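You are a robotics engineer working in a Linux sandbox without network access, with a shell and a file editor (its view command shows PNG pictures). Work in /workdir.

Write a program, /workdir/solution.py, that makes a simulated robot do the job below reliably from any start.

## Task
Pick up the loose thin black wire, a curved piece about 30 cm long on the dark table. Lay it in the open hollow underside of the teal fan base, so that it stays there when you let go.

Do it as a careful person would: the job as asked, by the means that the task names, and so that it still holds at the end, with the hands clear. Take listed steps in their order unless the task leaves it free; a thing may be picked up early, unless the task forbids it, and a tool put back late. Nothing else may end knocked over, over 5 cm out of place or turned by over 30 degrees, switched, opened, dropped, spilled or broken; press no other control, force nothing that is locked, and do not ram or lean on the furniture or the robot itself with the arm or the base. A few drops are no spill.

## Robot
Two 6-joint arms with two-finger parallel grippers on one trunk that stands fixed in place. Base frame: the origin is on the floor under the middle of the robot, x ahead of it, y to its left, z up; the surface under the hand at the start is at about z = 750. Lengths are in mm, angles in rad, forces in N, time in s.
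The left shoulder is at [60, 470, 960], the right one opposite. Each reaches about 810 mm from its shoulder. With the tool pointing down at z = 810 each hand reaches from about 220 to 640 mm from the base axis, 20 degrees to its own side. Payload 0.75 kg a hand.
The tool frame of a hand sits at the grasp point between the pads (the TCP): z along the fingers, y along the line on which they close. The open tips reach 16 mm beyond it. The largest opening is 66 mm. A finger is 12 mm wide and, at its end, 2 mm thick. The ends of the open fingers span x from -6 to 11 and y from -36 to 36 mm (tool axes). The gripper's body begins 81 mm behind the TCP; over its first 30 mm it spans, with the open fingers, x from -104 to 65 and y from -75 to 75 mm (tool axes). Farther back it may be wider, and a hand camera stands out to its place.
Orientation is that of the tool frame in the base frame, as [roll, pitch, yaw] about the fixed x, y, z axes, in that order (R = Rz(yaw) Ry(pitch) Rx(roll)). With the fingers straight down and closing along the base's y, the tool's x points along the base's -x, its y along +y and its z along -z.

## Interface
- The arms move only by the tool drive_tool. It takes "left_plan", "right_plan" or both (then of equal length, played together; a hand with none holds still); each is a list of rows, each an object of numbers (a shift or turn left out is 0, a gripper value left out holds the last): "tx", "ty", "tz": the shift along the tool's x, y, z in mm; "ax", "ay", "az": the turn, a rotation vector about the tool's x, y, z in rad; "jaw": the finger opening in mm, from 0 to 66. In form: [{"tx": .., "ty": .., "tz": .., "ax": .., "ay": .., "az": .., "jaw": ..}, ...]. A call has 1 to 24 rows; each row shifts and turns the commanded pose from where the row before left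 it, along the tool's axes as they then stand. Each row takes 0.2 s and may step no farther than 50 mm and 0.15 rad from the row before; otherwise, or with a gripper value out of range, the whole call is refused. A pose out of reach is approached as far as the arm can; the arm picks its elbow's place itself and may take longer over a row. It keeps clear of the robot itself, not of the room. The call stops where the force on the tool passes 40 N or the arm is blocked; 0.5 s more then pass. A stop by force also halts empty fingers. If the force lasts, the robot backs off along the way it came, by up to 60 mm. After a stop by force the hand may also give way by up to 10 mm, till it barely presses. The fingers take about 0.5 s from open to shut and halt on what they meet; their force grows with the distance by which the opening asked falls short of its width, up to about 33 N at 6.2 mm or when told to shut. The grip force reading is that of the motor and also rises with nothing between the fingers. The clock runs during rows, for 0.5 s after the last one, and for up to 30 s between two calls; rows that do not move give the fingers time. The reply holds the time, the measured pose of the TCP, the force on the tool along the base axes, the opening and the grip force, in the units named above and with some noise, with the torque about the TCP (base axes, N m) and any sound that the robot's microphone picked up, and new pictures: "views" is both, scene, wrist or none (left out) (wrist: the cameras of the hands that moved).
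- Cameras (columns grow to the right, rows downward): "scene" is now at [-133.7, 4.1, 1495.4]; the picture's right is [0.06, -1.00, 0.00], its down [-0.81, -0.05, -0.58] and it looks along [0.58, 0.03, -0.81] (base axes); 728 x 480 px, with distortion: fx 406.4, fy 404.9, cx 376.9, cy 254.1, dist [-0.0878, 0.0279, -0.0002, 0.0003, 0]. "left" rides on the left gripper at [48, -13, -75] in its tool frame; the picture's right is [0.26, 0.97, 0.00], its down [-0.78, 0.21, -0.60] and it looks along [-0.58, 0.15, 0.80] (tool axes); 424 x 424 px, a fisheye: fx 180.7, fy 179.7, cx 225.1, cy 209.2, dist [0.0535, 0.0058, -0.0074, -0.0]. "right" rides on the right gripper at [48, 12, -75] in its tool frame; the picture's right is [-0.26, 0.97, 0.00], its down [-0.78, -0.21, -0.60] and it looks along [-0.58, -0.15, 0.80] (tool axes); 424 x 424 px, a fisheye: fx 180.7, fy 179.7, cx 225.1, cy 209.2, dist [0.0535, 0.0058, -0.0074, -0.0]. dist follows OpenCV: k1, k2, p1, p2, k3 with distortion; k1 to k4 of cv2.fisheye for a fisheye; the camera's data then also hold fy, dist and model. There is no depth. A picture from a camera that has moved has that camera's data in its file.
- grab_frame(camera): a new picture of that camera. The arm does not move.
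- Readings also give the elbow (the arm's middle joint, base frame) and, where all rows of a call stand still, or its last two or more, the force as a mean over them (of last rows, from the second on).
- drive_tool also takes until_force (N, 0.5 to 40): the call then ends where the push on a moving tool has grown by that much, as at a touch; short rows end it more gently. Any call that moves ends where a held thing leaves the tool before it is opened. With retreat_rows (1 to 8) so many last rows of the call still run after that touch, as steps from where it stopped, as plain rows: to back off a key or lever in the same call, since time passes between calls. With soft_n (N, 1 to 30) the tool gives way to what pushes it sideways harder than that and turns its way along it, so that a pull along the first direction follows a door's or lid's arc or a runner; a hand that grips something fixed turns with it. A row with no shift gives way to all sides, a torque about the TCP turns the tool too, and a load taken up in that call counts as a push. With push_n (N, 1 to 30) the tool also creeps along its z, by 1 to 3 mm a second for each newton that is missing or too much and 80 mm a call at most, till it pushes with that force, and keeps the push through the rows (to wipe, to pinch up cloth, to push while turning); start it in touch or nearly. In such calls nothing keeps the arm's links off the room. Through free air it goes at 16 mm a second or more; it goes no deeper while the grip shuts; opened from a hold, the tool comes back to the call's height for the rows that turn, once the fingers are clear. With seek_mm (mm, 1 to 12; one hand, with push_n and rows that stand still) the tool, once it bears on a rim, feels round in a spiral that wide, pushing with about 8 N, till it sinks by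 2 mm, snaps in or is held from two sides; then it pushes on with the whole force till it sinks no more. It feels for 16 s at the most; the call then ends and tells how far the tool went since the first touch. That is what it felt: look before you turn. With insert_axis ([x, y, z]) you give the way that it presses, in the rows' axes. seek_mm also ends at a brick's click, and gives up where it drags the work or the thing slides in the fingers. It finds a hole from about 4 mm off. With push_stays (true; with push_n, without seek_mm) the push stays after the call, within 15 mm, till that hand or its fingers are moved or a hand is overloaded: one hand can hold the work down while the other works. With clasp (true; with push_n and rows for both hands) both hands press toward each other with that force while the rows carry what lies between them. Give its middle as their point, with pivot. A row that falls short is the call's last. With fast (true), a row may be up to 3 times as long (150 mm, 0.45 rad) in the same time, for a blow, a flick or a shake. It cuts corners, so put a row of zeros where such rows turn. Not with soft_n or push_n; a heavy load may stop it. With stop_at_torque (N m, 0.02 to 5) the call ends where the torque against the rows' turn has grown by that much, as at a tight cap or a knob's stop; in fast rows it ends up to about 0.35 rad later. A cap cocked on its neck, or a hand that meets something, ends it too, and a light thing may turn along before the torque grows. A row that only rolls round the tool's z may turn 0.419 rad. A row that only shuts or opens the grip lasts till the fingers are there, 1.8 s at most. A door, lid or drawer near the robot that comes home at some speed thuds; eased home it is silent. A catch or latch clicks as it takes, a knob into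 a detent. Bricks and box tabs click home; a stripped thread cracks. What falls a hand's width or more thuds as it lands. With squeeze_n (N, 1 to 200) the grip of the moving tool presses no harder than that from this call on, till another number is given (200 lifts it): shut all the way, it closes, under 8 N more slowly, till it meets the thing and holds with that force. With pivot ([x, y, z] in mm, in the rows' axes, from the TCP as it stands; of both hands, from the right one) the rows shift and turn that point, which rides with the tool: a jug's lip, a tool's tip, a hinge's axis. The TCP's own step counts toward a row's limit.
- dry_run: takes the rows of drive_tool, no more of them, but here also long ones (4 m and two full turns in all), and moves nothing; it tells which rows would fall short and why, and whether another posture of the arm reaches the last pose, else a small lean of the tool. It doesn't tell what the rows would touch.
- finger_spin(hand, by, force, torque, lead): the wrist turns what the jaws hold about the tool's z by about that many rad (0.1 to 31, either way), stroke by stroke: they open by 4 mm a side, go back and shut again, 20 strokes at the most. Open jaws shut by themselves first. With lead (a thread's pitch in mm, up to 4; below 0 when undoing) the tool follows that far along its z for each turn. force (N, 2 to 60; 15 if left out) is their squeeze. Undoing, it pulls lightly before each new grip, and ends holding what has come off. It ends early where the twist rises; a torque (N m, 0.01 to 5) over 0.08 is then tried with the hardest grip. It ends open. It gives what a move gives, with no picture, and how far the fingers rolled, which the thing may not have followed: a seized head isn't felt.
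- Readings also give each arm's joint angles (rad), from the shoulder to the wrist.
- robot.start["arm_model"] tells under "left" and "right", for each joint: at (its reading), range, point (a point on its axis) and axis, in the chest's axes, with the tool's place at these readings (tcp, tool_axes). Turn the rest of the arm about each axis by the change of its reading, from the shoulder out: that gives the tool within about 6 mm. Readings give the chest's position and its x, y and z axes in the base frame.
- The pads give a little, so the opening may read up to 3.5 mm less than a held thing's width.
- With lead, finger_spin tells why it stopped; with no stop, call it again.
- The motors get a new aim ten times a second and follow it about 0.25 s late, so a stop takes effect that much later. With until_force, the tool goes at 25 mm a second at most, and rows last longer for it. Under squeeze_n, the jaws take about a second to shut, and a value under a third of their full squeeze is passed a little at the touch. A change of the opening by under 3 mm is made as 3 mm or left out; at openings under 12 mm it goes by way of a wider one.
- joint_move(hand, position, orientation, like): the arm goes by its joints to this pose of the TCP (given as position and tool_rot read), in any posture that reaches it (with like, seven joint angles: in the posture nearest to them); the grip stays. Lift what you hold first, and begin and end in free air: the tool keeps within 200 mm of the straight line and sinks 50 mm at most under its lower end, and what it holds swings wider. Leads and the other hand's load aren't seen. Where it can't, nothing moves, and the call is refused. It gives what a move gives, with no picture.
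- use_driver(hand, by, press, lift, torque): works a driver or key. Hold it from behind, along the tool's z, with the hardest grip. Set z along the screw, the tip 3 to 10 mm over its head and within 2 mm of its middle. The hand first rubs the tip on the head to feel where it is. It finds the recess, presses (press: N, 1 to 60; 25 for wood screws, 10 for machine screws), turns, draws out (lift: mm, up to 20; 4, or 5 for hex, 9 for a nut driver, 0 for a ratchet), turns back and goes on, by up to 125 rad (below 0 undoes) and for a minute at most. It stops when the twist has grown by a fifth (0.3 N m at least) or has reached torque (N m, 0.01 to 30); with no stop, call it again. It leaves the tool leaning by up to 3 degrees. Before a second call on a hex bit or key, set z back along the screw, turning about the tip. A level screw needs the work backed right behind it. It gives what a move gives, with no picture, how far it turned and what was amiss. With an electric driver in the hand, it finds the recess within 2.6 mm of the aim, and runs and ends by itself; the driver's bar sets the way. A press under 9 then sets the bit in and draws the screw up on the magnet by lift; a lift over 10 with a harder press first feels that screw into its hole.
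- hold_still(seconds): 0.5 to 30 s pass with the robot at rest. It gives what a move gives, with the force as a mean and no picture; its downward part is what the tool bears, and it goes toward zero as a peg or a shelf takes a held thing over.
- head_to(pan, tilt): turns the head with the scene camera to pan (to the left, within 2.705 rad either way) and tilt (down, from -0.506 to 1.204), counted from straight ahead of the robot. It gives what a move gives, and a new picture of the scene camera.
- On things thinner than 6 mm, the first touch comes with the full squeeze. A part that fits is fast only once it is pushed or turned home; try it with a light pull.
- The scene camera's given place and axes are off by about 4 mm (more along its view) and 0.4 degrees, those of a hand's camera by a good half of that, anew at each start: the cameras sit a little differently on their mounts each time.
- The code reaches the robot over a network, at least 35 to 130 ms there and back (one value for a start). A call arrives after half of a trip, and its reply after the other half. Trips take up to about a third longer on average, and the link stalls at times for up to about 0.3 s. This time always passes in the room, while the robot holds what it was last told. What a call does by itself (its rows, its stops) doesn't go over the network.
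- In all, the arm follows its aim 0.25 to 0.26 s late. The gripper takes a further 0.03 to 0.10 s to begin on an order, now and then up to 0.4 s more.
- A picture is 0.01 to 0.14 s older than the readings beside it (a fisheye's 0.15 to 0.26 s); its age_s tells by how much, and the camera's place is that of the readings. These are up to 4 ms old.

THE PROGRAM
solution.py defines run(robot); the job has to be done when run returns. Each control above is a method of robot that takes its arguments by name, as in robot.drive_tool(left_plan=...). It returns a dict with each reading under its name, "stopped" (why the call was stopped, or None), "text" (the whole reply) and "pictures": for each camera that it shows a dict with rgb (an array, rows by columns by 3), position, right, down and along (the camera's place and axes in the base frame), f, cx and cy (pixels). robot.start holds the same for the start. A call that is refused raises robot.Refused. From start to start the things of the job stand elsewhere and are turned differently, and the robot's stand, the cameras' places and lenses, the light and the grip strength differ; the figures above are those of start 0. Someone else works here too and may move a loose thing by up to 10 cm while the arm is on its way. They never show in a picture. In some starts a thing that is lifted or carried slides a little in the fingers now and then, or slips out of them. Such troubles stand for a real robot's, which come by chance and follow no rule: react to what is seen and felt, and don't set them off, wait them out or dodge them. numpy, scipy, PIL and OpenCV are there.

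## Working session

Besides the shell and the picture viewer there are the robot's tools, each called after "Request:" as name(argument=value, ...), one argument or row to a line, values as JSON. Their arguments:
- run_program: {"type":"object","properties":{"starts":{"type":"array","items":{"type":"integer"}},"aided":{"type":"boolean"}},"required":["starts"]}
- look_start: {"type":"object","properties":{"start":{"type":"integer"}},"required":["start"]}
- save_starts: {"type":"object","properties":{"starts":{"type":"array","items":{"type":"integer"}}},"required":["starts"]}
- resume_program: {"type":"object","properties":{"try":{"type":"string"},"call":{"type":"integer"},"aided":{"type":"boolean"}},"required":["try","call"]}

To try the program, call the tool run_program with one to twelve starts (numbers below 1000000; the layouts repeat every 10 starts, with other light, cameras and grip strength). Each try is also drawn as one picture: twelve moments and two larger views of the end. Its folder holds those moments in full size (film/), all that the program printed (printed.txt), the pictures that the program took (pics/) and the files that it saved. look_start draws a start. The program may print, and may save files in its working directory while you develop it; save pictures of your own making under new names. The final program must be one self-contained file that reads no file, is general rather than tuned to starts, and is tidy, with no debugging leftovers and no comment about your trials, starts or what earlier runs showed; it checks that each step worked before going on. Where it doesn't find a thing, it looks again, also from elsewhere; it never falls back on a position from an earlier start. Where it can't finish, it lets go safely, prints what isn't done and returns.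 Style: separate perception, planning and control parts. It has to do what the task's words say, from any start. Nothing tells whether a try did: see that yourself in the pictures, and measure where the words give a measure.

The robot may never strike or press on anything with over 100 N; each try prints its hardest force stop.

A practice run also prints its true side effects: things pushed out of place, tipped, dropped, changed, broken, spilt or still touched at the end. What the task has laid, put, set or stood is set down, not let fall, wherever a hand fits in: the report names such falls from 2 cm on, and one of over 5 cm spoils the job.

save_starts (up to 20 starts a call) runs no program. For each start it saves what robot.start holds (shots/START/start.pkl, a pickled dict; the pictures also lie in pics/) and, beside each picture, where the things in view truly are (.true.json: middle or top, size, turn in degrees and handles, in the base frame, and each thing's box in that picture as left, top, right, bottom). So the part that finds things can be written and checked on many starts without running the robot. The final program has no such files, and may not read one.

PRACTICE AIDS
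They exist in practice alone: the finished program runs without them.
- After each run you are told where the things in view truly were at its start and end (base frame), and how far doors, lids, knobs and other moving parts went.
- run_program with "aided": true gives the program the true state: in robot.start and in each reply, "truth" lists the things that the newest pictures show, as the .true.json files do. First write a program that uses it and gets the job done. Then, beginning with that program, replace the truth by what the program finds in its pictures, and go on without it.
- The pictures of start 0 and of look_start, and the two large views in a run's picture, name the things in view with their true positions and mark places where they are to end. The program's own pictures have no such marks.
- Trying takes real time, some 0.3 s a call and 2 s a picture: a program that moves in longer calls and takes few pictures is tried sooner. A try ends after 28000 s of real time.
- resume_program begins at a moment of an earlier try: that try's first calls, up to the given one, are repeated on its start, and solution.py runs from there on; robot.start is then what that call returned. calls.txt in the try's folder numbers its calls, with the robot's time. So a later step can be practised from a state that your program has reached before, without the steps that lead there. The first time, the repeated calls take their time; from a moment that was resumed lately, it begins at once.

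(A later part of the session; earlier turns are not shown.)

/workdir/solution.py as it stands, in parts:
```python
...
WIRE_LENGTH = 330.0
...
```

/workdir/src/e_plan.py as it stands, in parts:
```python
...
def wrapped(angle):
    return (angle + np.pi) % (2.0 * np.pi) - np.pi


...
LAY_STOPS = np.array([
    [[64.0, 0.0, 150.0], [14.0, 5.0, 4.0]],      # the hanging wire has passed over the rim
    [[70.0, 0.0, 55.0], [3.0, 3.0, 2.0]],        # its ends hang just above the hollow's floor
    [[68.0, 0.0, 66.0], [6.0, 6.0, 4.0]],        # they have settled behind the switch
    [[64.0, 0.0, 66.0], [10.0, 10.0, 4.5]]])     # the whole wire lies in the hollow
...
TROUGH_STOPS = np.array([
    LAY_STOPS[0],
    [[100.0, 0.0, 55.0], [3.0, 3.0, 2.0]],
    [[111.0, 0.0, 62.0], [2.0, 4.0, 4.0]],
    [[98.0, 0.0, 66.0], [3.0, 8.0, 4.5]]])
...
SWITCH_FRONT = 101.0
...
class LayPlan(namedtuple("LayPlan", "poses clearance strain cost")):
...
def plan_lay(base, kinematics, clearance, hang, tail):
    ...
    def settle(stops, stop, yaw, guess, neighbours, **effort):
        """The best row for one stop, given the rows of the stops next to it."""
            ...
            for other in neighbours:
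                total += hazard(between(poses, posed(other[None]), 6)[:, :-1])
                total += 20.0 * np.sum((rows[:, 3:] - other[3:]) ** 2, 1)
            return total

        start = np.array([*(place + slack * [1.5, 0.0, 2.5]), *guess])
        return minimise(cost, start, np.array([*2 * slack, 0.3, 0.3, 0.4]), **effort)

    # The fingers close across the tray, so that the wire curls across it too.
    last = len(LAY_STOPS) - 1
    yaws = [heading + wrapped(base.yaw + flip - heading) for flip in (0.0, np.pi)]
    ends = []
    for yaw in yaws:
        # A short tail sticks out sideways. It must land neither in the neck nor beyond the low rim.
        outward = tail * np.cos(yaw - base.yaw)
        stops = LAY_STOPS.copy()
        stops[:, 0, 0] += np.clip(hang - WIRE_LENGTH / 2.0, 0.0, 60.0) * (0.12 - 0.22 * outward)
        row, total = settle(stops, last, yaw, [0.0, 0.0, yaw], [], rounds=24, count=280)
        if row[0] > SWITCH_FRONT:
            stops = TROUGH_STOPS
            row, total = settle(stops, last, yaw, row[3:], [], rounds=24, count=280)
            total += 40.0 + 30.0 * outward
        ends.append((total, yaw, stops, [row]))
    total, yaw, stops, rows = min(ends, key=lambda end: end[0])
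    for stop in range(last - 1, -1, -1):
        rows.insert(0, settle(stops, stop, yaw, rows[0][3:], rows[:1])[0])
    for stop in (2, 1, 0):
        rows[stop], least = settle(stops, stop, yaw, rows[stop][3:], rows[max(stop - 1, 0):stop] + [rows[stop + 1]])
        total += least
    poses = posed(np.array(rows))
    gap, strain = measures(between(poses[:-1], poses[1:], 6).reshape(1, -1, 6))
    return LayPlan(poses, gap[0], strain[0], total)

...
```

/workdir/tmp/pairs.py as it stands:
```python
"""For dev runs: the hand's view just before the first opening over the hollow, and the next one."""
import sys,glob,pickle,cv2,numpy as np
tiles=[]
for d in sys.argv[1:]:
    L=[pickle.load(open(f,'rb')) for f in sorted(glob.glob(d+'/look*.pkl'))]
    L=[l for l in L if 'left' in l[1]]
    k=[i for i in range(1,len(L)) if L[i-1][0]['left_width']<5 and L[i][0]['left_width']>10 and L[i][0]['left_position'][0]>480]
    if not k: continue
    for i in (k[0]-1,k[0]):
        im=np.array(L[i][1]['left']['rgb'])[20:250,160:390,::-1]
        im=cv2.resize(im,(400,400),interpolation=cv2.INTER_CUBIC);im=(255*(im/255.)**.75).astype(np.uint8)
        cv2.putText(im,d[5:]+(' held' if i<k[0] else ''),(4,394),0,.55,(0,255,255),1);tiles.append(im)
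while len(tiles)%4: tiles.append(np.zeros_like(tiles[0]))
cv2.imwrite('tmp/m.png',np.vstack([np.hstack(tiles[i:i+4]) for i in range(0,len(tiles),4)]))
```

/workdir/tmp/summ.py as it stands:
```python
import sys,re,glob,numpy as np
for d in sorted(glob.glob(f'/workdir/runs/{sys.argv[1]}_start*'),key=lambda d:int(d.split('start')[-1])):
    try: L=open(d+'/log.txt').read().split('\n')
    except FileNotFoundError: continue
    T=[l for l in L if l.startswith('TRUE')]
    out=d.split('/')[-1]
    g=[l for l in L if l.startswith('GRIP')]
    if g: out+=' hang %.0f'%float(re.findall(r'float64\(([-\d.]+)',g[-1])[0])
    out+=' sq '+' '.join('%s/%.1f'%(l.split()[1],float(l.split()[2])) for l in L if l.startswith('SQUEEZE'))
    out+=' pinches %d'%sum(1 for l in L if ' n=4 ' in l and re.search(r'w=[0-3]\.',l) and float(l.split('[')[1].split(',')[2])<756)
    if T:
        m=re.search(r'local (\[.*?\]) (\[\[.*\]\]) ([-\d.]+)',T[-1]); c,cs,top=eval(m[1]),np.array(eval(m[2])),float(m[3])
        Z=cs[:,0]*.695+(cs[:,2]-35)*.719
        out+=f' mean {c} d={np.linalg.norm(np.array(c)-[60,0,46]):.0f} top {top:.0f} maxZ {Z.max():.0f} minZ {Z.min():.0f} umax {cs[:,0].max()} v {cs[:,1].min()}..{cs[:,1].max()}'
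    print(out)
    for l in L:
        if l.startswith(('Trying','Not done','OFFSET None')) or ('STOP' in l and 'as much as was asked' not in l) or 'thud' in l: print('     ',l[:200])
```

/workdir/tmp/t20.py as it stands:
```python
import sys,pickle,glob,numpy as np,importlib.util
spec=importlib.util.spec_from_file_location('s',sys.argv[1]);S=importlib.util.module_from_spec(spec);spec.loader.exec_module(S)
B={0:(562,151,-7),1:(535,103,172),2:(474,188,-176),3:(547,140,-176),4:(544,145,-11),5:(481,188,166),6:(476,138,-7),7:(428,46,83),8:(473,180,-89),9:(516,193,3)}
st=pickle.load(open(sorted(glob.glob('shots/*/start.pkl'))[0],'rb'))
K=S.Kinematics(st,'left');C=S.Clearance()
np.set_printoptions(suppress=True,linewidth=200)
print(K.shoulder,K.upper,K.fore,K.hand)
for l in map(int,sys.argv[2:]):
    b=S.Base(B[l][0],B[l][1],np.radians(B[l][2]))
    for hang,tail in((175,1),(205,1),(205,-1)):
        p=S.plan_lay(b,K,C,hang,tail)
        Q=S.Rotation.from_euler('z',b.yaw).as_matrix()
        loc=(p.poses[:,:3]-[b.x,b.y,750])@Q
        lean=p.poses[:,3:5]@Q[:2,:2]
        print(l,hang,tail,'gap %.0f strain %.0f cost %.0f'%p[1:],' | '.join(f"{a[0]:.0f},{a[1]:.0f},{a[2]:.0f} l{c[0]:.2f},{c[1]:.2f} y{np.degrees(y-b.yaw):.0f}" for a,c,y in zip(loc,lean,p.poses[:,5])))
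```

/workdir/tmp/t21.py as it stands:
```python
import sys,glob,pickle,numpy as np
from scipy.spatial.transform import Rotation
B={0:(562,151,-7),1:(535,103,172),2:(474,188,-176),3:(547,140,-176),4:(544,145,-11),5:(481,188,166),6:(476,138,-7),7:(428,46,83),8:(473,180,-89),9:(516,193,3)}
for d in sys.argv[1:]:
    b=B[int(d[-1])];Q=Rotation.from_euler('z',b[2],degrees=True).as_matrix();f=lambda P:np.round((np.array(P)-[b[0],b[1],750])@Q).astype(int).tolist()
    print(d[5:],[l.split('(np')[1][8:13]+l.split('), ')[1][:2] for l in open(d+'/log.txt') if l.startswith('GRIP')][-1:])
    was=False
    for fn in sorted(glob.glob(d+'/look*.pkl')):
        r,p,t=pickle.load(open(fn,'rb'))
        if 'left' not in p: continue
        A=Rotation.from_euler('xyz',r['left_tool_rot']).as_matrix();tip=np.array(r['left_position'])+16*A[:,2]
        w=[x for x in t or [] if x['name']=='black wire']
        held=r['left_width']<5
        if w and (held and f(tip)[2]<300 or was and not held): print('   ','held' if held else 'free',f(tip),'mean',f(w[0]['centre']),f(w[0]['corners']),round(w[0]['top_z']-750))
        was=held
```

```bash
cd /workdir && export OMP_NUM_THREADS=1 OPENBLAS_NUM_THREADS=1 && python3 - <<'E'
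p='src/e_plan.py'
s=open(p).read()
a=s.index("    # The fingers close across the tray");b=s.index("    for stop in range(last - 1, -1, -1):")
s=s[:a]+'''    def outward(yaw):
        """A short tail sticks out sideways. It must land neither in the neck nor beyond the low rim."""
        return tail * np.cos(yaw - base.yaw)

    # The fingers close across the tray, so that the wire curls across it too.
    last, ends = len(LAY_STOPS) - 1, []
    for flip in (0.0, np.pi):
        yaw = heading + wrapped(base.yaw + flip - heading)
        stops = LAY_STOPS.copy()
        stops[:, 0, 0] += np.clip(hang - WIRE_LENGTH / 2.0, 0.0, 60.0) * (0.12 - 0.22 * outward(yaw))
        ends.append((*settle(stops, last, yaw, [0.0, 0.0, yaw], [], rounds=24, count=280), yaw, stops))
    row, total, yaw, stops = min(ends, key=lambda end: end[1])
    if row[0] > SWITCH_FRONT:
        stops = TROUGH_STOPS
        row, total = settle(stops, last, yaw, row[3:], [], rounds=24, count=280)
        total += 40.0 + 30.0 * outward(yaw)
    rows = [row]
'''+s[b:]
open(p,'w').write(s)
E
sh tmp/build.sh final; python3 tmp/t20.py solution.py 0 4 9 | cut -c1-190; sh tmp/build.sh
```

```text
[ 60.  470.  959.9] 305.853249124478 299.99056651834906 199.71041535182883
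0 175 1 gap 20 strain 0 cost 201 59,0,325 l-0.78,0.48 y-4 | 100,0,230 l-0.78,0.51 y-5 | 118,-0,151 l-0.58,0.48 y-6 | 103,2,89 l-0.51,0.28 y-9
0 205 1 gap 20 strain 0 cost 207 59,0,355 l-0.86,0.48 y2 | 99,0,260 l-0.83,0.52 y3 | 115,0,163 l-0.57,0.53 y6 | 101,-1,90 l-0.51,0.28 y-12
0 205 -1 gap 20 strain 0 cost 145 59,-0,355 l-0.86,0.47 y1 | 99,0,260 l-0.83,0.50 y2 | 115,0,165 l-0.60,0.49 y4 | 102,4,89 l-0.51,0.26 y-8
4 175 1 gap 22 strain 0 cost 178 60,0,325 l-0.76,0.43 y-4 | 100,-0,230 l-0.74,0.46 y-5 | 115,-1,147 l-0.54,0.49 y-6 | 101,-3,88 l-0.48,0.21 y-17
4 205 1 gap 23 strain 0 cost 176 59,0,355 l-0.83,0.46 y3 | 100,0,260 l-0.79,0.48 y3 | 112,2,169 l-0.52,0.52 y6 | 104,-4,87 l-0.48,0.27 y-15
4 205 -1 gap 20 strain 0 cost 122 58,0,355 l-0.85,0.38 y-3 | 99,-0,260 l-0.81,0.40 y-4 | 112,0,164 l-0.60,0.39 y-6 | 102,2,88 l-0.48,0.22 y-13
9 175 1 gap 29 strain 0 cost 35 58,0,325 l-0.43,0.51 y-2 | 69,0,230 l-0.26,0.48 y-3 | 76,-1,153 l-0.13,0.56 y-4 | 82,-0,73 l-0.08,0.24 y-7
9 205 1 gap 28 strain 0 cost 38 55,0,355 l-0.49,0.53 y-4 | 66,-0,260 l-0.30,0.50 y-5 | 69,3,169 l-0.12,0.51 y-9 | 83,0,73 l-0.08,0.24 y-7
9 205 -1 gap 31 strain 0 cost 29 72,0,355 l-0.57,0.52 y-0 | 84,0,260 l-0.39,0.49 y-1 | 84,2,170 l-0.16,0.47 y-1 | 96,0,71 l-0.23,0.22 y-8
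```

Request:
run_program(
  starts=[104,100,44,50,54,74,84,94,10,14,20,24],
  aided=true,
)

```text
start 104: the program ran to its end; ended at 117 s after 81 calls; force stops 0; side effects: none; picture: runs/028_start104/film.png
truly, at the start (base frame, mm): black wire middle [250.0, 233.0, 751.0]; fan base middle [544.0, 145.0, 785.0], turned -11.0 degrees; front cover middle [628.0, -94.0, 765.0], turned -74.0 degrees
truly, at the end (base frame, mm): black wire middle [644.0, 111.0, 781.0]; fan base middle [544.0, 145.0, 785.0], turned -11.0 degrees; pliers middle [321.0, 642.0, 758.0], turned 0.0 degrees; insulating tape middle [490.0, 610.0, 759.0], turned -90.0 degrees; yellow screwdriver middle [574.0, -418.0, 758.0], turned -51.0 degrees; capacitor middle [619.0, -442.0, 761.0], turned -14.0 degrees; paint brush middle [560.0, 705.0, 757.0], turned 7.0 degrees
truly, parts that move: low key slides from 0 (shut) to 6 (open) mm: -0 at the start, -0 to -0 on the way, -0 at the end; off key slides from 0 (shut) to 6 (open) mm: -0 at the start, -0 to -0 on the way, -0 at the end; medium key slides from 0 (shut) to 6 (open) mm: -0 at the start, -0 to -0 on the way, -0 at the end; high key slides from 0 (shut) to 6 (open) mm: -0 at the start, -0 to -0 on the way, -0 at the end

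start 100: the program ran to its end; ended at 106 s after 73 calls; force stops 0; side effects: none; picture: runs/028_start100/film.png
truly, at the start (base frame, mm): black wire middle [250.0, 233.0, 751.0]; fan base middle [562.0, 151.0, 785.0], turned -7.0 degrees
truly, at the end (base frame, mm): black wire middle [650.0, 127.0, 776.0]; fan base middle [562.0, 151.0, 785.0], turned -7.0 degrees; pliers middle [321.0, 642.0, 758.0], turned 0.0 degrees; insulating tape middle [490.0, 610.0, 759.0], turned -90.0 degrees; yellow screwdriver middle [574.0, -418.0, 758.0], turned -51.0 degrees; capacitor middle [619.0, -442.0, 761.0], turned -14.0 degrees; paint brush middle [560.0, 705.0, 757.0], turned 7.0 degrees
truly, parts that move: low key slides from 0 (shut) to 6 (open) mm: -0 at the start, -0 to -0 on the way, -0 at the end; medium key slides from 0 (shut) to 6 (open) mm: -0 at the start, -0 to -0 on the way, -0 at the end; off key slides from 0 (shut) to 6 (open) mm: -0 at the start, -0 to -0 on the way, -0 at the end; high key slides from 0 (shut) to 6 (open) mm: -0 at the start, -0 to -0 on the way, -0 at the end

start 44: the program ran to its end; ended at 109 s after 71 calls; force stops 0; side effects: none; picture: runs/028_start44/film.png
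truly, at the start (base frame, mm): black wire middle [250.0, 233.0, 751.0]; fan base middle [544.0, 145.0, 785.0], turned -11.0 degrees; yellow screwdriver middle [574.0, -418.0, 758.0], turned -51.0 degrees; capacitor middle [619.0, -442.0, 761.0], turned -14.0 degrees; guard nut middle [703.0, -525.0, 757.0], turned -90.0 degrees; white motor lead middle [700.0, -334.0, 762.0]; yellow motor lead middle [698.0, -333.0, 758.0]; bottom plate middle [721.0, -642.0, 798.0], turned -83.0 degrees; rear guard middle [704.0, -687.0, 815.0], turned -90.0 degrees; pliers middle [321.0, 642.0, 758.0], turned 0.0 degrees; swing knob middle [616.0, -185.0, 758.0], turned -95.0 degrees
truly, at the end (base frame, mm): black wire middle [634.0, 105.0, 782.0]; fan base middle [544.0, 145.0, 785.0], turned -11.0 degrees; yellow screwdriver middle [574.0, -418.0, 758.0], turned -51.0 degrees; pliers middle [321.0, 642.0, 758.0], turned 0.0 degrees; capacitor middle [619.0, -442.0, 761.0], turned -14.0 degrees; insulating tape middle [490.0, 610.0, 759.0], turned -90.0 degrees; capacitor lead middle [678.0, -436.0, 755.0]; guard nut middle [703.0, -525.0, 757.0], turned -90.0 degrees; white motor lead middle [700.0, -334.0, 762.0]; yellow motor lead middle [698.0, -333.0, 758.0]; blue motor lead middle [700.0, -339.0, 754.0]; bottom plate middle [721.0, -642.0, 798.0], turned -83.0 degrees; paint brush middle [560.0, 705.0, 757.0], turned 7.0 degrees; rear guard middle [704.0, -687.0, 815.0], turned -90.0 degrees; swing knob middle [616.0, -185.0, 758.0], turned -95.0 degrees
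truly, parts that move: high key slides from 0 (shut) to 6 (open) mm: -0 at the start, -0 to -0 on the way, -0 at the end; off key slides from 0 (shut) to 6 (open) mm: -0 at the start, -0 to -0 on the way, -0 at the end; low key slides from 0 (shut) to 6 (open) mm: -0 at the start, -0 to -0 on the way, -0 at the end; medium key slides from 0 (shut) to 6 (open) mm: -0 at the start, -0 to -0 on the way, -0 at the end

start 50: the program ran to its end; ended at 110 s after 74 calls; force stops 0; side effects: none; picture: runs/028_start50/film.png
truly, at the start (base frame, mm): black wire middle [250.0, 233.0, 751.0]; fan base middle [562.0, 151.0, 785.0], turned -7.0 degrees; yellow screwdriver middle [574.0, -418.0, 758.0], turned -51.0 degrees; capacitor middle [619.0, -442.0, 761.0], turned -14.0 degrees; capacitor lead middle [678.0, -436.0, 755.0]; pliers middle [321.0, 642.0, 758.0], turned 0.0 degrees; insulating tape middle [490.0, 610.0, 759.0], turned -90.0 degrees; guard nut middle [703.0, -525.0, 757.0], turned -90.0 degrees; white motor lead middle [700.0, -334.0, 762.0]; yellow motor lead middle [698.0, -333.0, 758.0]; bottom plate middle [721.0, -642.0, 798.0], turned -83.0 degrees; rear guard middle [704.0, -687.0, 815.0], turned -90.0 degrees
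truly, at the end (base frame, mm): black wire middle [647.0, 120.0, 781.0]; fan base middle [562.0, 151.0, 785.0], turned -7.0 degrees; yellow screwdriver middle [574.0, -418.0, 758.0], turned -51.0 degrees; pliers middle [321.0, 642.0, 758.0], turned 0.0 degrees; capacitor middle [619.0, -442.0, 761.0], turned -14.0 degrees; insulating tape middle [490.0, 610.0, 759.0], turned -90.0 degrees; switch screw middle [656.0, -374.0, 752.0], turned -91.0 degrees; capacitor lead middle [679.0, -454.0, 755.0]; capacitor lead middle [678.0, -436.0, 755.0]; guard nut middle [703.0, -525.0, 757.0], turned -90.0 degrees; white motor lead middle [700.0, -334.0, 762.0]; yellow motor lead middle [698.0, -333.0, 758.0]; blue motor lead middle [700.0, -339.0, 754.0]; bottom plate middle [721.0, -642.0, 798.0], turned -83.0 degrees; paint brush middle [560.0, 705.0, 757.0], turned 7.0 degrees; rear guard middle [704.0, -687.0, 815.0], turned -90.0 degrees
truly, parts that move: low key slides from 0 (shut) to 6 (open) mm: -0 at the start, -0 to -0 on the way, -0 at the end; medium key slides from 0 (shut) to 6 (open) mm: -0 at the start, -0 to -0 on the way, -0 at the end; off key slides from 0 (shut) to 6 (open) mm: -0 at the start, -0 to -0 on the way, -0 at the end; high key slides from 0 (shut) to 6 (open) mm: -0 at the start, -0 to -0 on the way, -0 at the end

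start 54: the program ran to its end; ended at 130 s after 86 calls; force stops 0; side effects: none; picture: runs/028_start54/film.png
truly, at the start (base frame, mm): black wire middle [250.0, 233.0, 751.0]; fan base middle [544.0, 145.0, 785.0], turned -11.0 degrees; yellow screwdriver middle [574.0, -418.0, 758.0], turned -51.0 degrees; capacitor middle [619.0, -442.0, 761.0], turned -14.0 degrees; guard nut middle [703.0, -525.0, 757.0], turned -90.0 degrees; bottom plate middle [721.0, -642.0, 798.0], turned -83.0 degrees; rear guard middle [704.0, -687.0, 815.0], turned -90.0 degrees; swing knob middle [616.0, -185.0, 758.0], turned -95.0 degrees
truly, at the end (base frame, mm): black wire middle [635.0, 103.0, 783.0]; fan base middle [544.0, 145.0, 785.0], turned -11.0 degrees; yellow screwdriver middle [574.0, -418.0, 758.0], turned -51.0 degrees; pliers middle [321.0, 642.0, 758.0], turned 0.0 degrees; capacitor middle [619.0, -442.0, 761.0], turned -14.0 degrees; insulating tape middle [490.0, 610.0, 759.0], turned -90.0 degrees; switch screw middle [656.0, -374.0, 752.0], turned -91.0 degrees; capacitor lead middle [679.0, -454.0, 755.0]; capacitor lead middle [678.0, -436.0, 755.0]; guard nut middle [703.0, -525.0, 757.0], turned -90.0 degrees; white motor lead middle [700.0, -334.0, 762.0]; yellow motor lead middle [698.0, -333.0, 758.0]; blue motor lead middle [700.0, -339.0, 754.0]; paint brush middle [560.0, 705.0, 757.0], turned 7.0 degrees; bottom plate middle [721.0, -642.0, 798.0], turned -83.0 degrees; rear guard middle [704.0, -687.0, 815.0], turned -90.0 degrees
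truly, parts that move: off key slides from 0 (shut) to 6 (open) mm: -0 at the start, -0 to -0 on the way, -0 at the end; low key slides from 0 (shut) to 6 (open) mm: -0 at the start, -0 to -0 on the way, -0 at the end; medium key slides from 0 (shut) to 6 (open) mm: -0 at the start, -0 to -0 on the way, -0 at the end; high key slides from 0 (shut) to 6 (open) mm: -0 at the start, -0 to -0 on the way, -0 at the end

start 74: the program ran to its end; ended at 132 s after 77 calls; force stops 0; side effects: none; picture: runs/028_start74/film.png
truly, at the start (base frame, mm): black wire middle [250.0, 233.0, 751.0]; fan base middle [544.0, 145.0, 785.0], turned -11.0 degrees; insulating tape middle [490.0, 610.0, 759.0], turned -90.0 degrees; front cover middle [628.0, -94.0, 765.0], turned -74.0 degrees
truly, at the end (base frame, mm): black wire middle [634.0, 102.0, 782.0]; fan base middle [544.0, 145.0, 785.0], turned -11.0 degrees; pliers middle [321.0, 642.0, 758.0], turned 0.0 degrees; insulating tape middle [490.0, 610.0, 759.0], turned -90.0 degrees; yellow screwdriver middle [574.0, -418.0, 758.0], turned -51.0 degrees; capacitor middle [619.0, -442.0, 761.0], turned -14.0 degrees; paint brush middle [560.0, 705.0, 757.0], turned 7.0 degrees
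truly, parts that move: low key slides from 0 (shut) to 6 (open) mm: -0 at the start, -0 to -0 on the way, -0 at the end; off key slides from 0 (shut) to 6 (open) mm: -0 at the start, -0 to -0 on the way, -0 at the end; medium key slides from 0 (shut) to 6 (open) mm: -0 at the start, -0 to -0 on the way, -0 at the end; high key slides from 0 (shut) to 6 (open) mm: -0 at the start, -0 to -0 on the way, -0 at the end

start 84: the program ran to its end; ended at 118 s after 72 calls; force stops 0; side effects: none; picture: runs/028_start84/film.png
truly, at the start (base frame, mm): black wire middle [250.0, 233.0, 751.0]; fan base middle [544.0, 145.0, 785.0], turned -11.0 degrees; yellow screwdriver middle [574.0, -418.0, 758.0], turned -51.0 degrees; capacitor middle [619.0, -442.0, 761.0], turned -14.0 degrees; guard nut middle [703.0, -525.0, 757.0], turned -90.0 degrees; white motor lead middle [700.0, -334.0, 762.0]; bottom plate middle [721.0, -642.0, 798.0], turned -83.0 degrees; rear guard middle [704.0, -687.0, 815.0], turned -90.0 degrees; swing knob middle [616.0, -185.0, 758.0], turned -95.0 degrees
truly, at the end (base frame, mm): black wire middle [635.0, 104.0, 783.0]; fan base middle [544.0, 145.0, 785.0], turned -11.0 degrees; yellow screwdriver middle [574.0, -418.0, 758.0], turned -51.0 degrees; pliers middle [321.0, 642.0, 758.0], turned 0.0 degrees; capacitor middle [619.0, -442.0, 761.0], turned -14.0 degrees; insulating tape middle [490.0, 610.0, 759.0], turned -90.0 degrees; capacitor lead middle [678.0, -436.0, 755.0]; guard nut middle [703.0, -525.0, 757.0], turned -90.0 degrees; white motor lead middle [700.0, -334.0, 762.0]; yellow motor lead middle [698.0, -333.0, 758.0]; blue motor lead middle [700.0, -339.0, 754.0]; bottom plate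 middle [721.0, -642.0, 798.0], turned -83.0 degrees; paint brush middle [560.0, 705.0, 757.0], turned 7.0 degrees; rear guard middle [704.0, -687.0, 815.0], turned -90.0 degrees; swing knob middle [616.0, -185.0, 758.0], turned -95.0 degrees
truly, parts that move: off key slides from 0 (shut) to 6 (open) mm: -0 at the start, -0 to -0 on the way, -0 at the end; low key slides from 0 (shut) to 6 (open) mm: -0 at the start, -0 to -0 on the way, -0 at the end; medium key slides from 0 (shut) to 6 (open) mm: -0 at the start, -0 to -0 on the way, -0 at the end; high key slides from 0 (shut) to 6 (open) mm: -0 at the start, -0 to -0 on the way, -0 at the end

start 94: the program ran to its end; ended at 180 s after 123 calls; force stops 0; side effects: none; picture: runs/028_start94/film.png
truly, at the start (base frame, mm): black wire middle [250.0, 233.0, 751.0]; fan base middle [544.0, 145.0, 785.0], turned -11.0 degrees; yellow screwdriver middle [574.0, -418.0, 758.0], turned -51.0 degrees; capacitor middle [619.0, -442.0, 761.0], turned -14.0 degrees; guard nut middle [703.0, -525.0, 757.0], turned -90.0 degrees; bottom plate middle [721.0, -642.0, 798.0], turned -83.0 degrees; rear guard middle [704.0, -687.0, 815.0], turned -90.0 degrees; swing knob middle [616.0, -185.0, 758.0], turned -95.0 degrees
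truly, at the end (base frame, mm): black wire middle [661.0, 111.0, 765.0]; fan base middle [544.0, 145.0, 785.0], turned -11.0 degrees; yellow screwdriver middle [574.0, -418.0, 758.0], turned -51.0 degrees; pliers middle [321.0, 642.0, 758.0], turned 0.0 degrees; capacitor middle [619.0, -442.0, 761.0], turned -14.0 degrees; insulating tape middle [490.0, 610.0, 759.0], turned -90.0 degrees; capacitor lead middle [678.0, -436.0, 755.0]; guard nut middle [703.0, -525.0, 757.0], turned -90.0 degrees; white motor lead middle [700.0, -334.0, 762.0]; yellow motor lead middle [698.0, -333.0, 758.0]; blue motor lead middle [700.0, -339.0, 754.0]; bottom plate middle [721.0, -642.0, 798.0], turned -83.0 degrees; paint brush middle [560.0, 705.0, 757.0], turned 7.0 degrees; rear guard middle [704.0, -687.0, 815.0], turned -90.0 degrees; swing knob middle [616.0, -185.0, 758.0], turned -95.0 degrees
truly, parts that move: low key slides from 0 (shut) to 6 (open) mm: -0 at the start, -0 to -0 on the way, -0 at the end; medium key slides from 0 (shut) to 6 (open) mm: -0 at the start, -0 to -0 on the way, -0 at the end; off key slides from 0 (shut) to 6 (open) mm: -0 at the start, -0 to -0 on the way, -0 at the end; high key slides from 0 (shut) to 6 (open) mm: -0 at the start, -0 to -0 on the way, -0 at the end
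Trying again: the fingertips do not get down to the table.

start 10: the program ran to its end; ended at 94 s after 65 calls; force stops 0; side effects: none; picture: runs/028_start10/film.png
truly, at the start (base frame, mm): black wire middle [250.0, 233.0, 751.0]; fan base middle [562.0, 151.0, 785.0], turned -7.0 degrees; yellow screwdriver middle [574.0, -418.0, 758.0], turned -51.0 degrees; capacitor middle [619.0, -442.0, 761.0], turned -14.0 degrees; pliers middle [321.0, 642.0, 758.0], turned 0.0 degrees; insulating tape middle [490.0, 610.0, 759.0], turned -90.0 degrees; guard nut middle [703.0, -525.0, 757.0], turned -90.0 degrees; white motor lead middle [700.0, -334.0, 762.0]; yellow motor lead middle [698.0, -333.0, 758.0]; blue motor lead middle [700.0, -339.0, 754.0]; bottom plate middle [721.0, -642.0, 798.0], turned -83.0 degrees; rear guard middle [704.0, -687.0, 815.0], turned -90.0 degrees
truly, at the end (base frame, mm): black wire middle [648.0, 118.0, 784.0]; fan base middle [562.0, 151.0, 785.0], turned -7.0 degrees; yellow screwdriver middle [574.0, -418.0, 758.0], turned -51.0 degrees; capacitor middle [619.0, -442.0, 761.0], turned -14.0 degrees; pliers middle [321.0, 642.0, 758.0], turned 0.0 degrees; insulating tape middle [490.0, 610.0, 759.0], turned -90.0 degrees; switch screw middle [656.0, -374.0, 752.0], turned -91.0 degrees; capacitor lead middle [679.0, -454.0, 755.0]; capacitor lead middle [678.0, -436.0, 755.0]; guard nut middle [703.0, -525.0, 757.0], turned -90.0 degrees; white motor lead middle [700.0, -334.0, 762.0]; yellow motor lead middle [698.0, -333.0, 758.0]; blue motor lead middle [700.0, -339.0, 754.0]; bottom plate middle [721.0, -642.0, 798.0], turned -83.0 degrees; rear guard middle [704.0, -687.0, 815.0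], turned -90.0 degrees; paint brush middle [560.0, 705.0, 757.0], turned 7.0 degrees
truly, parts that move: low key slides from 0 (shut) to 6 (open) mm: -0 at the start, -0 to -0 on the way, -0 at the end; medium key slides from 0 (shut) to 6 (open) mm: -0 at the start, -0 to -0 on the way, -0 at the end; off key slides from 0 (shut) to 6 (open) mm: -0 at the start, -0 to -0 on the way, -0 at the end; high key slides from 0 (shut) to 6 (open) mm: -0 at the start, -0 to -0 on the way, -0 at the end

start 14: the program ran to its end; ended at 122 s after 75 calls; force stops 0; side effects: none; picture: runs/028_start14/film.png
truly, at the start (base frame, mm): black wire middle [250.0, 233.0, 751.0]; fan base middle [544.0, 145.0, 785.0], turned -11.0 degrees; pliers middle [321.0, 642.0, 758.0], turned 0.0 degrees; insulating tape middle [490.0, 610.0, 759.0], turned -90.0 degrees; front cover middle [628.0, -94.0, 765.0], turned -74.0 degrees
truly, at the end (base frame, mm): black wire middle [634.0, 101.0, 783.0]; fan base middle [544.0, 145.0, 785.0], turned -11.0 degrees; pliers middle [321.0, 642.0, 758.0], turned 0.0 degrees; insulating tape middle [490.0, 610.0, 759.0], turned -90.0 degrees; yellow screwdriver middle [574.0, -418.0, 758.0], turned -51.0 degrees; capacitor middle [619.0, -442.0, 761.0], turned -14.0 degrees; paint brush middle [560.0, 705.0, 757.0], turned 7.0 degrees
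truly, parts that move: off key slides from 0 (shut) to 6 (open) mm: -0 at the start, -0 to -0 on the way, -0 at the end; low key slides from 0 (shut) to 6 (open) mm: -0 at the start, -0 to -0 on the way, -0 at the end; medium key slides from 0 (shut) to 6 (open) mm: -0 at the start, -0 to -0 on the way, -0 at the end; high key slides from 0 (shut) to 6 (open) mm: -0 at the start, -0 to -0 on the way, -0 at the end

start 20: the program ran to its end; ended at 106 s after 72 calls; force stops 0; side effects: none; picture: runs/028_start20/film.png
truly, at the start (base frame, mm): black wire middle [250.0, 233.0, 751.0]; fan base middle [562.0, 151.0, 785.0], turned -7.0 degrees; yellow screwdriver middle [574.0, -418.0, 758.0], turned -51.0 degrees; capacitor middle [619.0, -442.0, 761.0], turned -14.0 degrees; pliers middle [321.0, 642.0, 758.0], turned 0.0 degrees; insulating tape middle [490.0, 610.0, 759.0], turned -90.0 degrees; guard nut middle [703.0, -525.0, 757.0], turned -90.0 degrees; bottom plate middle [721.0, -642.0, 798.0], turned -83.0 degrees; rear guard middle [704.0, -687.0, 815.0], turned -90.0 degrees
truly, at the end (base frame, mm): black wire middle [645.0, 121.0, 776.0]; fan base middle [562.0, 151.0, 785.0], turned -7.0 degrees; yellow screwdriver middle [574.0, -418.0, 758.0], turned -51.0 degrees; pliers middle [321.0, 642.0, 758.0], turned 0.0 degrees; capacitor middle [619.0, -442.0, 761.0], turned -14.0 degrees; insulating tape middle [490.0, 610.0, 759.0], turned -90.0 degrees; switch screw middle [656.0, -374.0, 752.0], turned -91.0 degrees; capacitor lead middle [679.0, -454.0, 755.0]; capacitor lead middle [678.0, -436.0, 755.0]; guard nut middle [703.0, -525.0, 757.0], turned -90.0 degrees; white motor lead middle [700.0, -334.0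, 762.0]; yellow motor lead middle [698.0, -333.0, 758.0]; blue motor lead middle [700.0, -339.0, 754.0]; bottom plate middle [721.0, -642.0, 798.0], turned -83.0 degrees; paint brush middle [560.0, 705.0, 757.0], turned 7.0 degrees; rear guard middle [704.0, -687.0, 815.0], turned -90.0 degrees
truly, parts that move: high key slides from 0 (shut) to 6 (open) mm: -0 at the start, -0 to -0 on the way, -0 at the end; low key slides from 0 (shut) to 6 (open) mm: -0 at the start, -0 to -0 on the way, -0 at the end; medium key slides from 0 (shut) to 6 (open) mm: -0 at the start, -0 to -0 on the way, -0 at the end; off key slides from 0 (shut) to 6 (open) mm: -0 at the start, -0 to -0 on the way, -0 at the end

start 24: the program ran to its end; ended at 155 s after 101 calls; force stops 0; side effects: none; picture: runs/028_start24/film.png
truly, at the start (base frame, mm): black wire middle [250.0, 233.0, 751.0]; fan base middle [544.0, 145.0, 785.0], turned -11.0 degrees; yellow screwdriver middle [574.0, -418.0, 758.0], turned -51.0 degrees; capacitor middle [619.0, -442.0, 761.0], turned -14.0 degrees; guard nut middle [703.0, -525.0, 757.0], turned -90.0 degrees; white motor lead middle [700.0, -334.0, 762.0]; yellow motor lead middle [698.0, -333.0, 758.0]; bottom plate middle [721.0, -642.0, 798.0], turned -83.0 degrees; rear guard middle [704.0, -687.0, 815.0], turned -90.0 degrees; swing knob middle [616.0, -185.0, 758.0], turned -95.0 degrees
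truly, at the end (base frame, mm): black wire middle [639.0, 109.0, 781.0]; fan base middle [544.0, 145.0, 785.0], turned -11.0 degrees; yellow screwdriver middle [574.0, -418.0, 758.0], turned -51.0 degrees; pliers middle [321.0, 642.0, 758.0], turned 0.0 degrees; capacitor middle [619.0, -442.0, 761.0], turned -14.0 degrees; insulating tape middle [490.0, 610.0, 759.0], turned -90.0 degrees; capacitor lead middle [679.0, -454.0, 755.0]; capacitor lead middle [678.0, -436.0, 755.0]; guard nut middle [703.0, -525.0, 757.0], turned -90.0 degrees; white motor lead middle [700.0, -334.0, 762.0]; yellow motor lead middle [698.0, -333.0, 758.0]; blue motor lead middle [700.0, -339.0, 754.0]; bottom plate middle [721.0, -642.0, 798.0], turned -83.0 degrees; paint brush middle [560.0, 705.0, 757.0], turned 7.0 degrees; rear guard middle [704.0, -687.0, 815.0], turned -90.0 degrees; swing knob middle [616.0, -185.0, 758.0], turned -95.0 degrees
truly, parts that move: high key slides from 0 (shut) to 6 (open) mm: -0 at the start, -0 to -0 on the way, -0 at the end; off key slides from 0 (shut) to 6 (open) mm: -0 at the start, -0 to -0 on the way, -0 at the end; low key slides from 0 (shut) to 6 (open) mm: -0 at the start, -0 to -0 on the way, -0 at the end; medium key slides from 0 (shut) to 6 (open) mm: -0 at the start, -0 to -0 on the way, -0 at the end
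Trying again: the fan base is not where it was seen.
```

```bash
cd /workdir && cp tmp/final_v1.py solution.py; python3 tmp/summ.py 028 | cut -c1-150; python3 tmp/t21.py runs/028_start* | cut -c1-120 | grep -v free; python3 tmp/pairs.py runs/028_start{104,100,24,14,44,94,10,74}
```

```text
028_start10 hang 214 sq  pinches 1 mean [89, -22, 34] d=38 top 67 maxZ 67 minZ 54 umax 112 v -60..38
      OFFSET None
028_start14 hang 196 sq  pinches 5 mean [97, -26, 33] d=47 top 82 maxZ 76 minZ 60 umax 121 v -58..40
028_start20 hang 232 sq  pinches 2 mean [86, -20, 26] d=38 top 49 maxZ 58 minZ 49 umax 101 v -57..31
      OFFSET None
028_start24 hang 195 sq  pinches 3 mean [100, -17, 31] d=46 top 68 maxZ 69 minZ 51 umax 120 v -48..40
      OFFSET None
      Trying again: the fan base is not where it was seen.
028_start44 hang 189 sq  pinches 3 mean [96, -22, 32] d=44 top 71 maxZ 67 minZ 52 umax 109 v -56..36
028_start50 hang 219 sq  pinches 2 mean [88, -20, 31] d=38 top 53 maxZ 57 minZ 52 umax 102 v -58..29
      OFFSET None
      OFFSET None
028_start54 hang 188 sq  pinches 4 mean [97, -24, 33] d=46 top 77 maxZ 70 minZ 57 umax 106 v -54..39
028_start74 hang 200 sq  pinches 5 mean [97, -25, 32] d=47 top 72 maxZ 67 minZ 52 umax 111 v -55..34
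028_start84 hang 219 sq  pinches 4 mean [97, -23, 33] d=45 top 82 maxZ 71 minZ 59 umax 116 v -60..48
      OFFSET None
028_start94 hang 194 sq  pinches 5 mean [121, -11, 15] d=69 top 41 maxZ 81 minZ 58 umax 136 v -50..44
      Trying again: the fingertips do not get down to the table.
028_start100 hang 243 sq  pinches 1 mean [90, -13, 26] d=38 top 52 maxZ 59 minZ 50 umax 105 v -53..39
      OFFSET None
      OFFSET None
028_start104 hang 177 sq  pinches 2 mean [105, -14, 31] d=49 top 63 maxZ 75 minZ 64 umax 121 v -48..37
028_start10 ['(213.-1']
    held [100, -1, 267] mean [108, 0, 186] [[115, 42, 85], [115, 42, 85], [92, -7, 248], [114, -8, 166]] 270
    held [101, 3, 87] mean [103, -22, 39] [[127, 34, 26], [127, 34, 26], [91, -57, 36], [94, -58, 25]] 90
028_start100 ['(243.-1']
    held [95, 3, 298] mean [99, 3, 208] [[109, -5, 171], [97, 45, 90], [97, 45, 90], [81, -4, 228]] 300
    held [100, 4, 257] mean [102, 3, 167] [[113, -5, 127], [105, 44, 48], [105, 44, 48], [79, -3, 181]] 259
    held [101, 3, 84] mean [92, -22, 42] [[114, 21, 6], [105, 40, 16], [65, -23, 49], [85, -64, 32]] 86
028_start104 ['(177.-1']
    held [108, -2, 236] mean [112, -5, 150] [[120, 34, 72], [120, 34, 72], [101, -11, 163], [124, -15, 148]] 230
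    held [110, 3, 88] mean [109, -19, 35] [[128, 36, 23], [128, 36, 23], [99, -40, 41], [107, -47, 21]] 82
028_start14 ['(195.-1']
    held [112, -4, 253] mean [116, -4, 161] [[133, 35, 66], [133, 35, 66], [103, -7, 208], [121, -13, 145]] 244
    held [112, -4, 88] mean [106, -21, 34] [[128, 37, 26], [128, 37, 26], [94, -53, 33], [96, -54, 21]] 82
028_start20 ['(231.-1']
    held [94, -3, 285] mean [95, -10, 190] [[103, 29, 74], [103, 29, 74], [82, -13, 205], [101, -21, 153]] 281
    held [96, -3, 86] mean [91, -28, 37] [[100, 31, 12], [100, 31, 12], [73, -70, 53], [96, -69, 30]] 84
028_start24 ['(194.-1']
    held [115, -4, 258] mean [121, -2, 169] [[128, 40, 83], [128, 40, 83], [110, -8, 197], [130, -11, 161]] 250
    held [116, -4, 253] mean [123, -2, 164] [[126, 41, 78], [126, 41, 78], [108, -5, 234], [130, -10, 155]] 245
    held [112, 4, 84] mean [109, -16, 34] [[123, 42, 25], [123, 42, 25], [103, -47, 33], [106, -48, 22]] 79
028_start44 ['(189.-1']
    held [103, -6, 252] mean [107, -4, 159] [[119, 38, 69], [119, 38, 69], [96, -9, 199], [112, -13, 161]] 242
    held [105, -1, 86] mean [102, -21, 33] [[113, 36, 21], [113, 36, 21], [93, -55, 34], [97, -55, 20]] 78
028_start50 ['(219.-1']
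    held [103, -2, 277] mean [107, -6, 186] [[120, 36, 82], [120, 36, 82], [94, -11, 249], [111, -15, 162]] 273
    held [106, -3, 236] mean [107, -7, 146] [[120, 33, 40], [120, 33, 40], [95, -11, 207], [110, -17, 121]] 233
    held [103, -2, 90] mean [97, -29, 40] [[112, 29, 15], [112, 29, 15], [75, -64, 50], [86, -65, 32]] 87
028_start54 ['(188.-1']
    held [104, -10, 251] mean [107, -8, 164] [[122, -13, 160], [104, 37, 83], [104, 37, 83], [95, -16, 184]] 244
    held [102, -4, 86] mean [102, -23, 33] [[107, 40, 6], [107, 40, 6], [97, -49, 38], [104, -51, 22]] 82
028_start74 ['(200.-1']
    held [103, -8, 264] mean [107, -6, 173] [[112, 37, 88], [112, 37, 88], [96, -12, 201], [116, -14, 165]] 255
    held [107, -5, 87] mean [102, -24, 34] [[112, 35, 21], [112, 35, 21], [95, -54, 34], [100, -53, 17]] 81
028_start84 ['(219.-1']
    held [101, 10, 273] mean [111, 12, 186] [[125, 53, 86], [125, 53, 86], [94, 9, 248], [116, 3, 167]] 271
    held [108, -5, 87] mean [105, -18, 36] [[129, 43, 29], [129, 43, 29], [92, -53, 33], [94, -53, 24]] 86
028_start94 ['(194.-1']
    held [107, -4, 256] mean [107, -3, 167] [[102, 32, 103], [102, 32, 103], [95, -7, 166], [125, -10, 182]] 246
    held [105, -1, 86] mean [103, -20, 32] [[107, 43, 7], [107, 43, 7], [95, -56, 38], [103, -55, 23]] 79
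```

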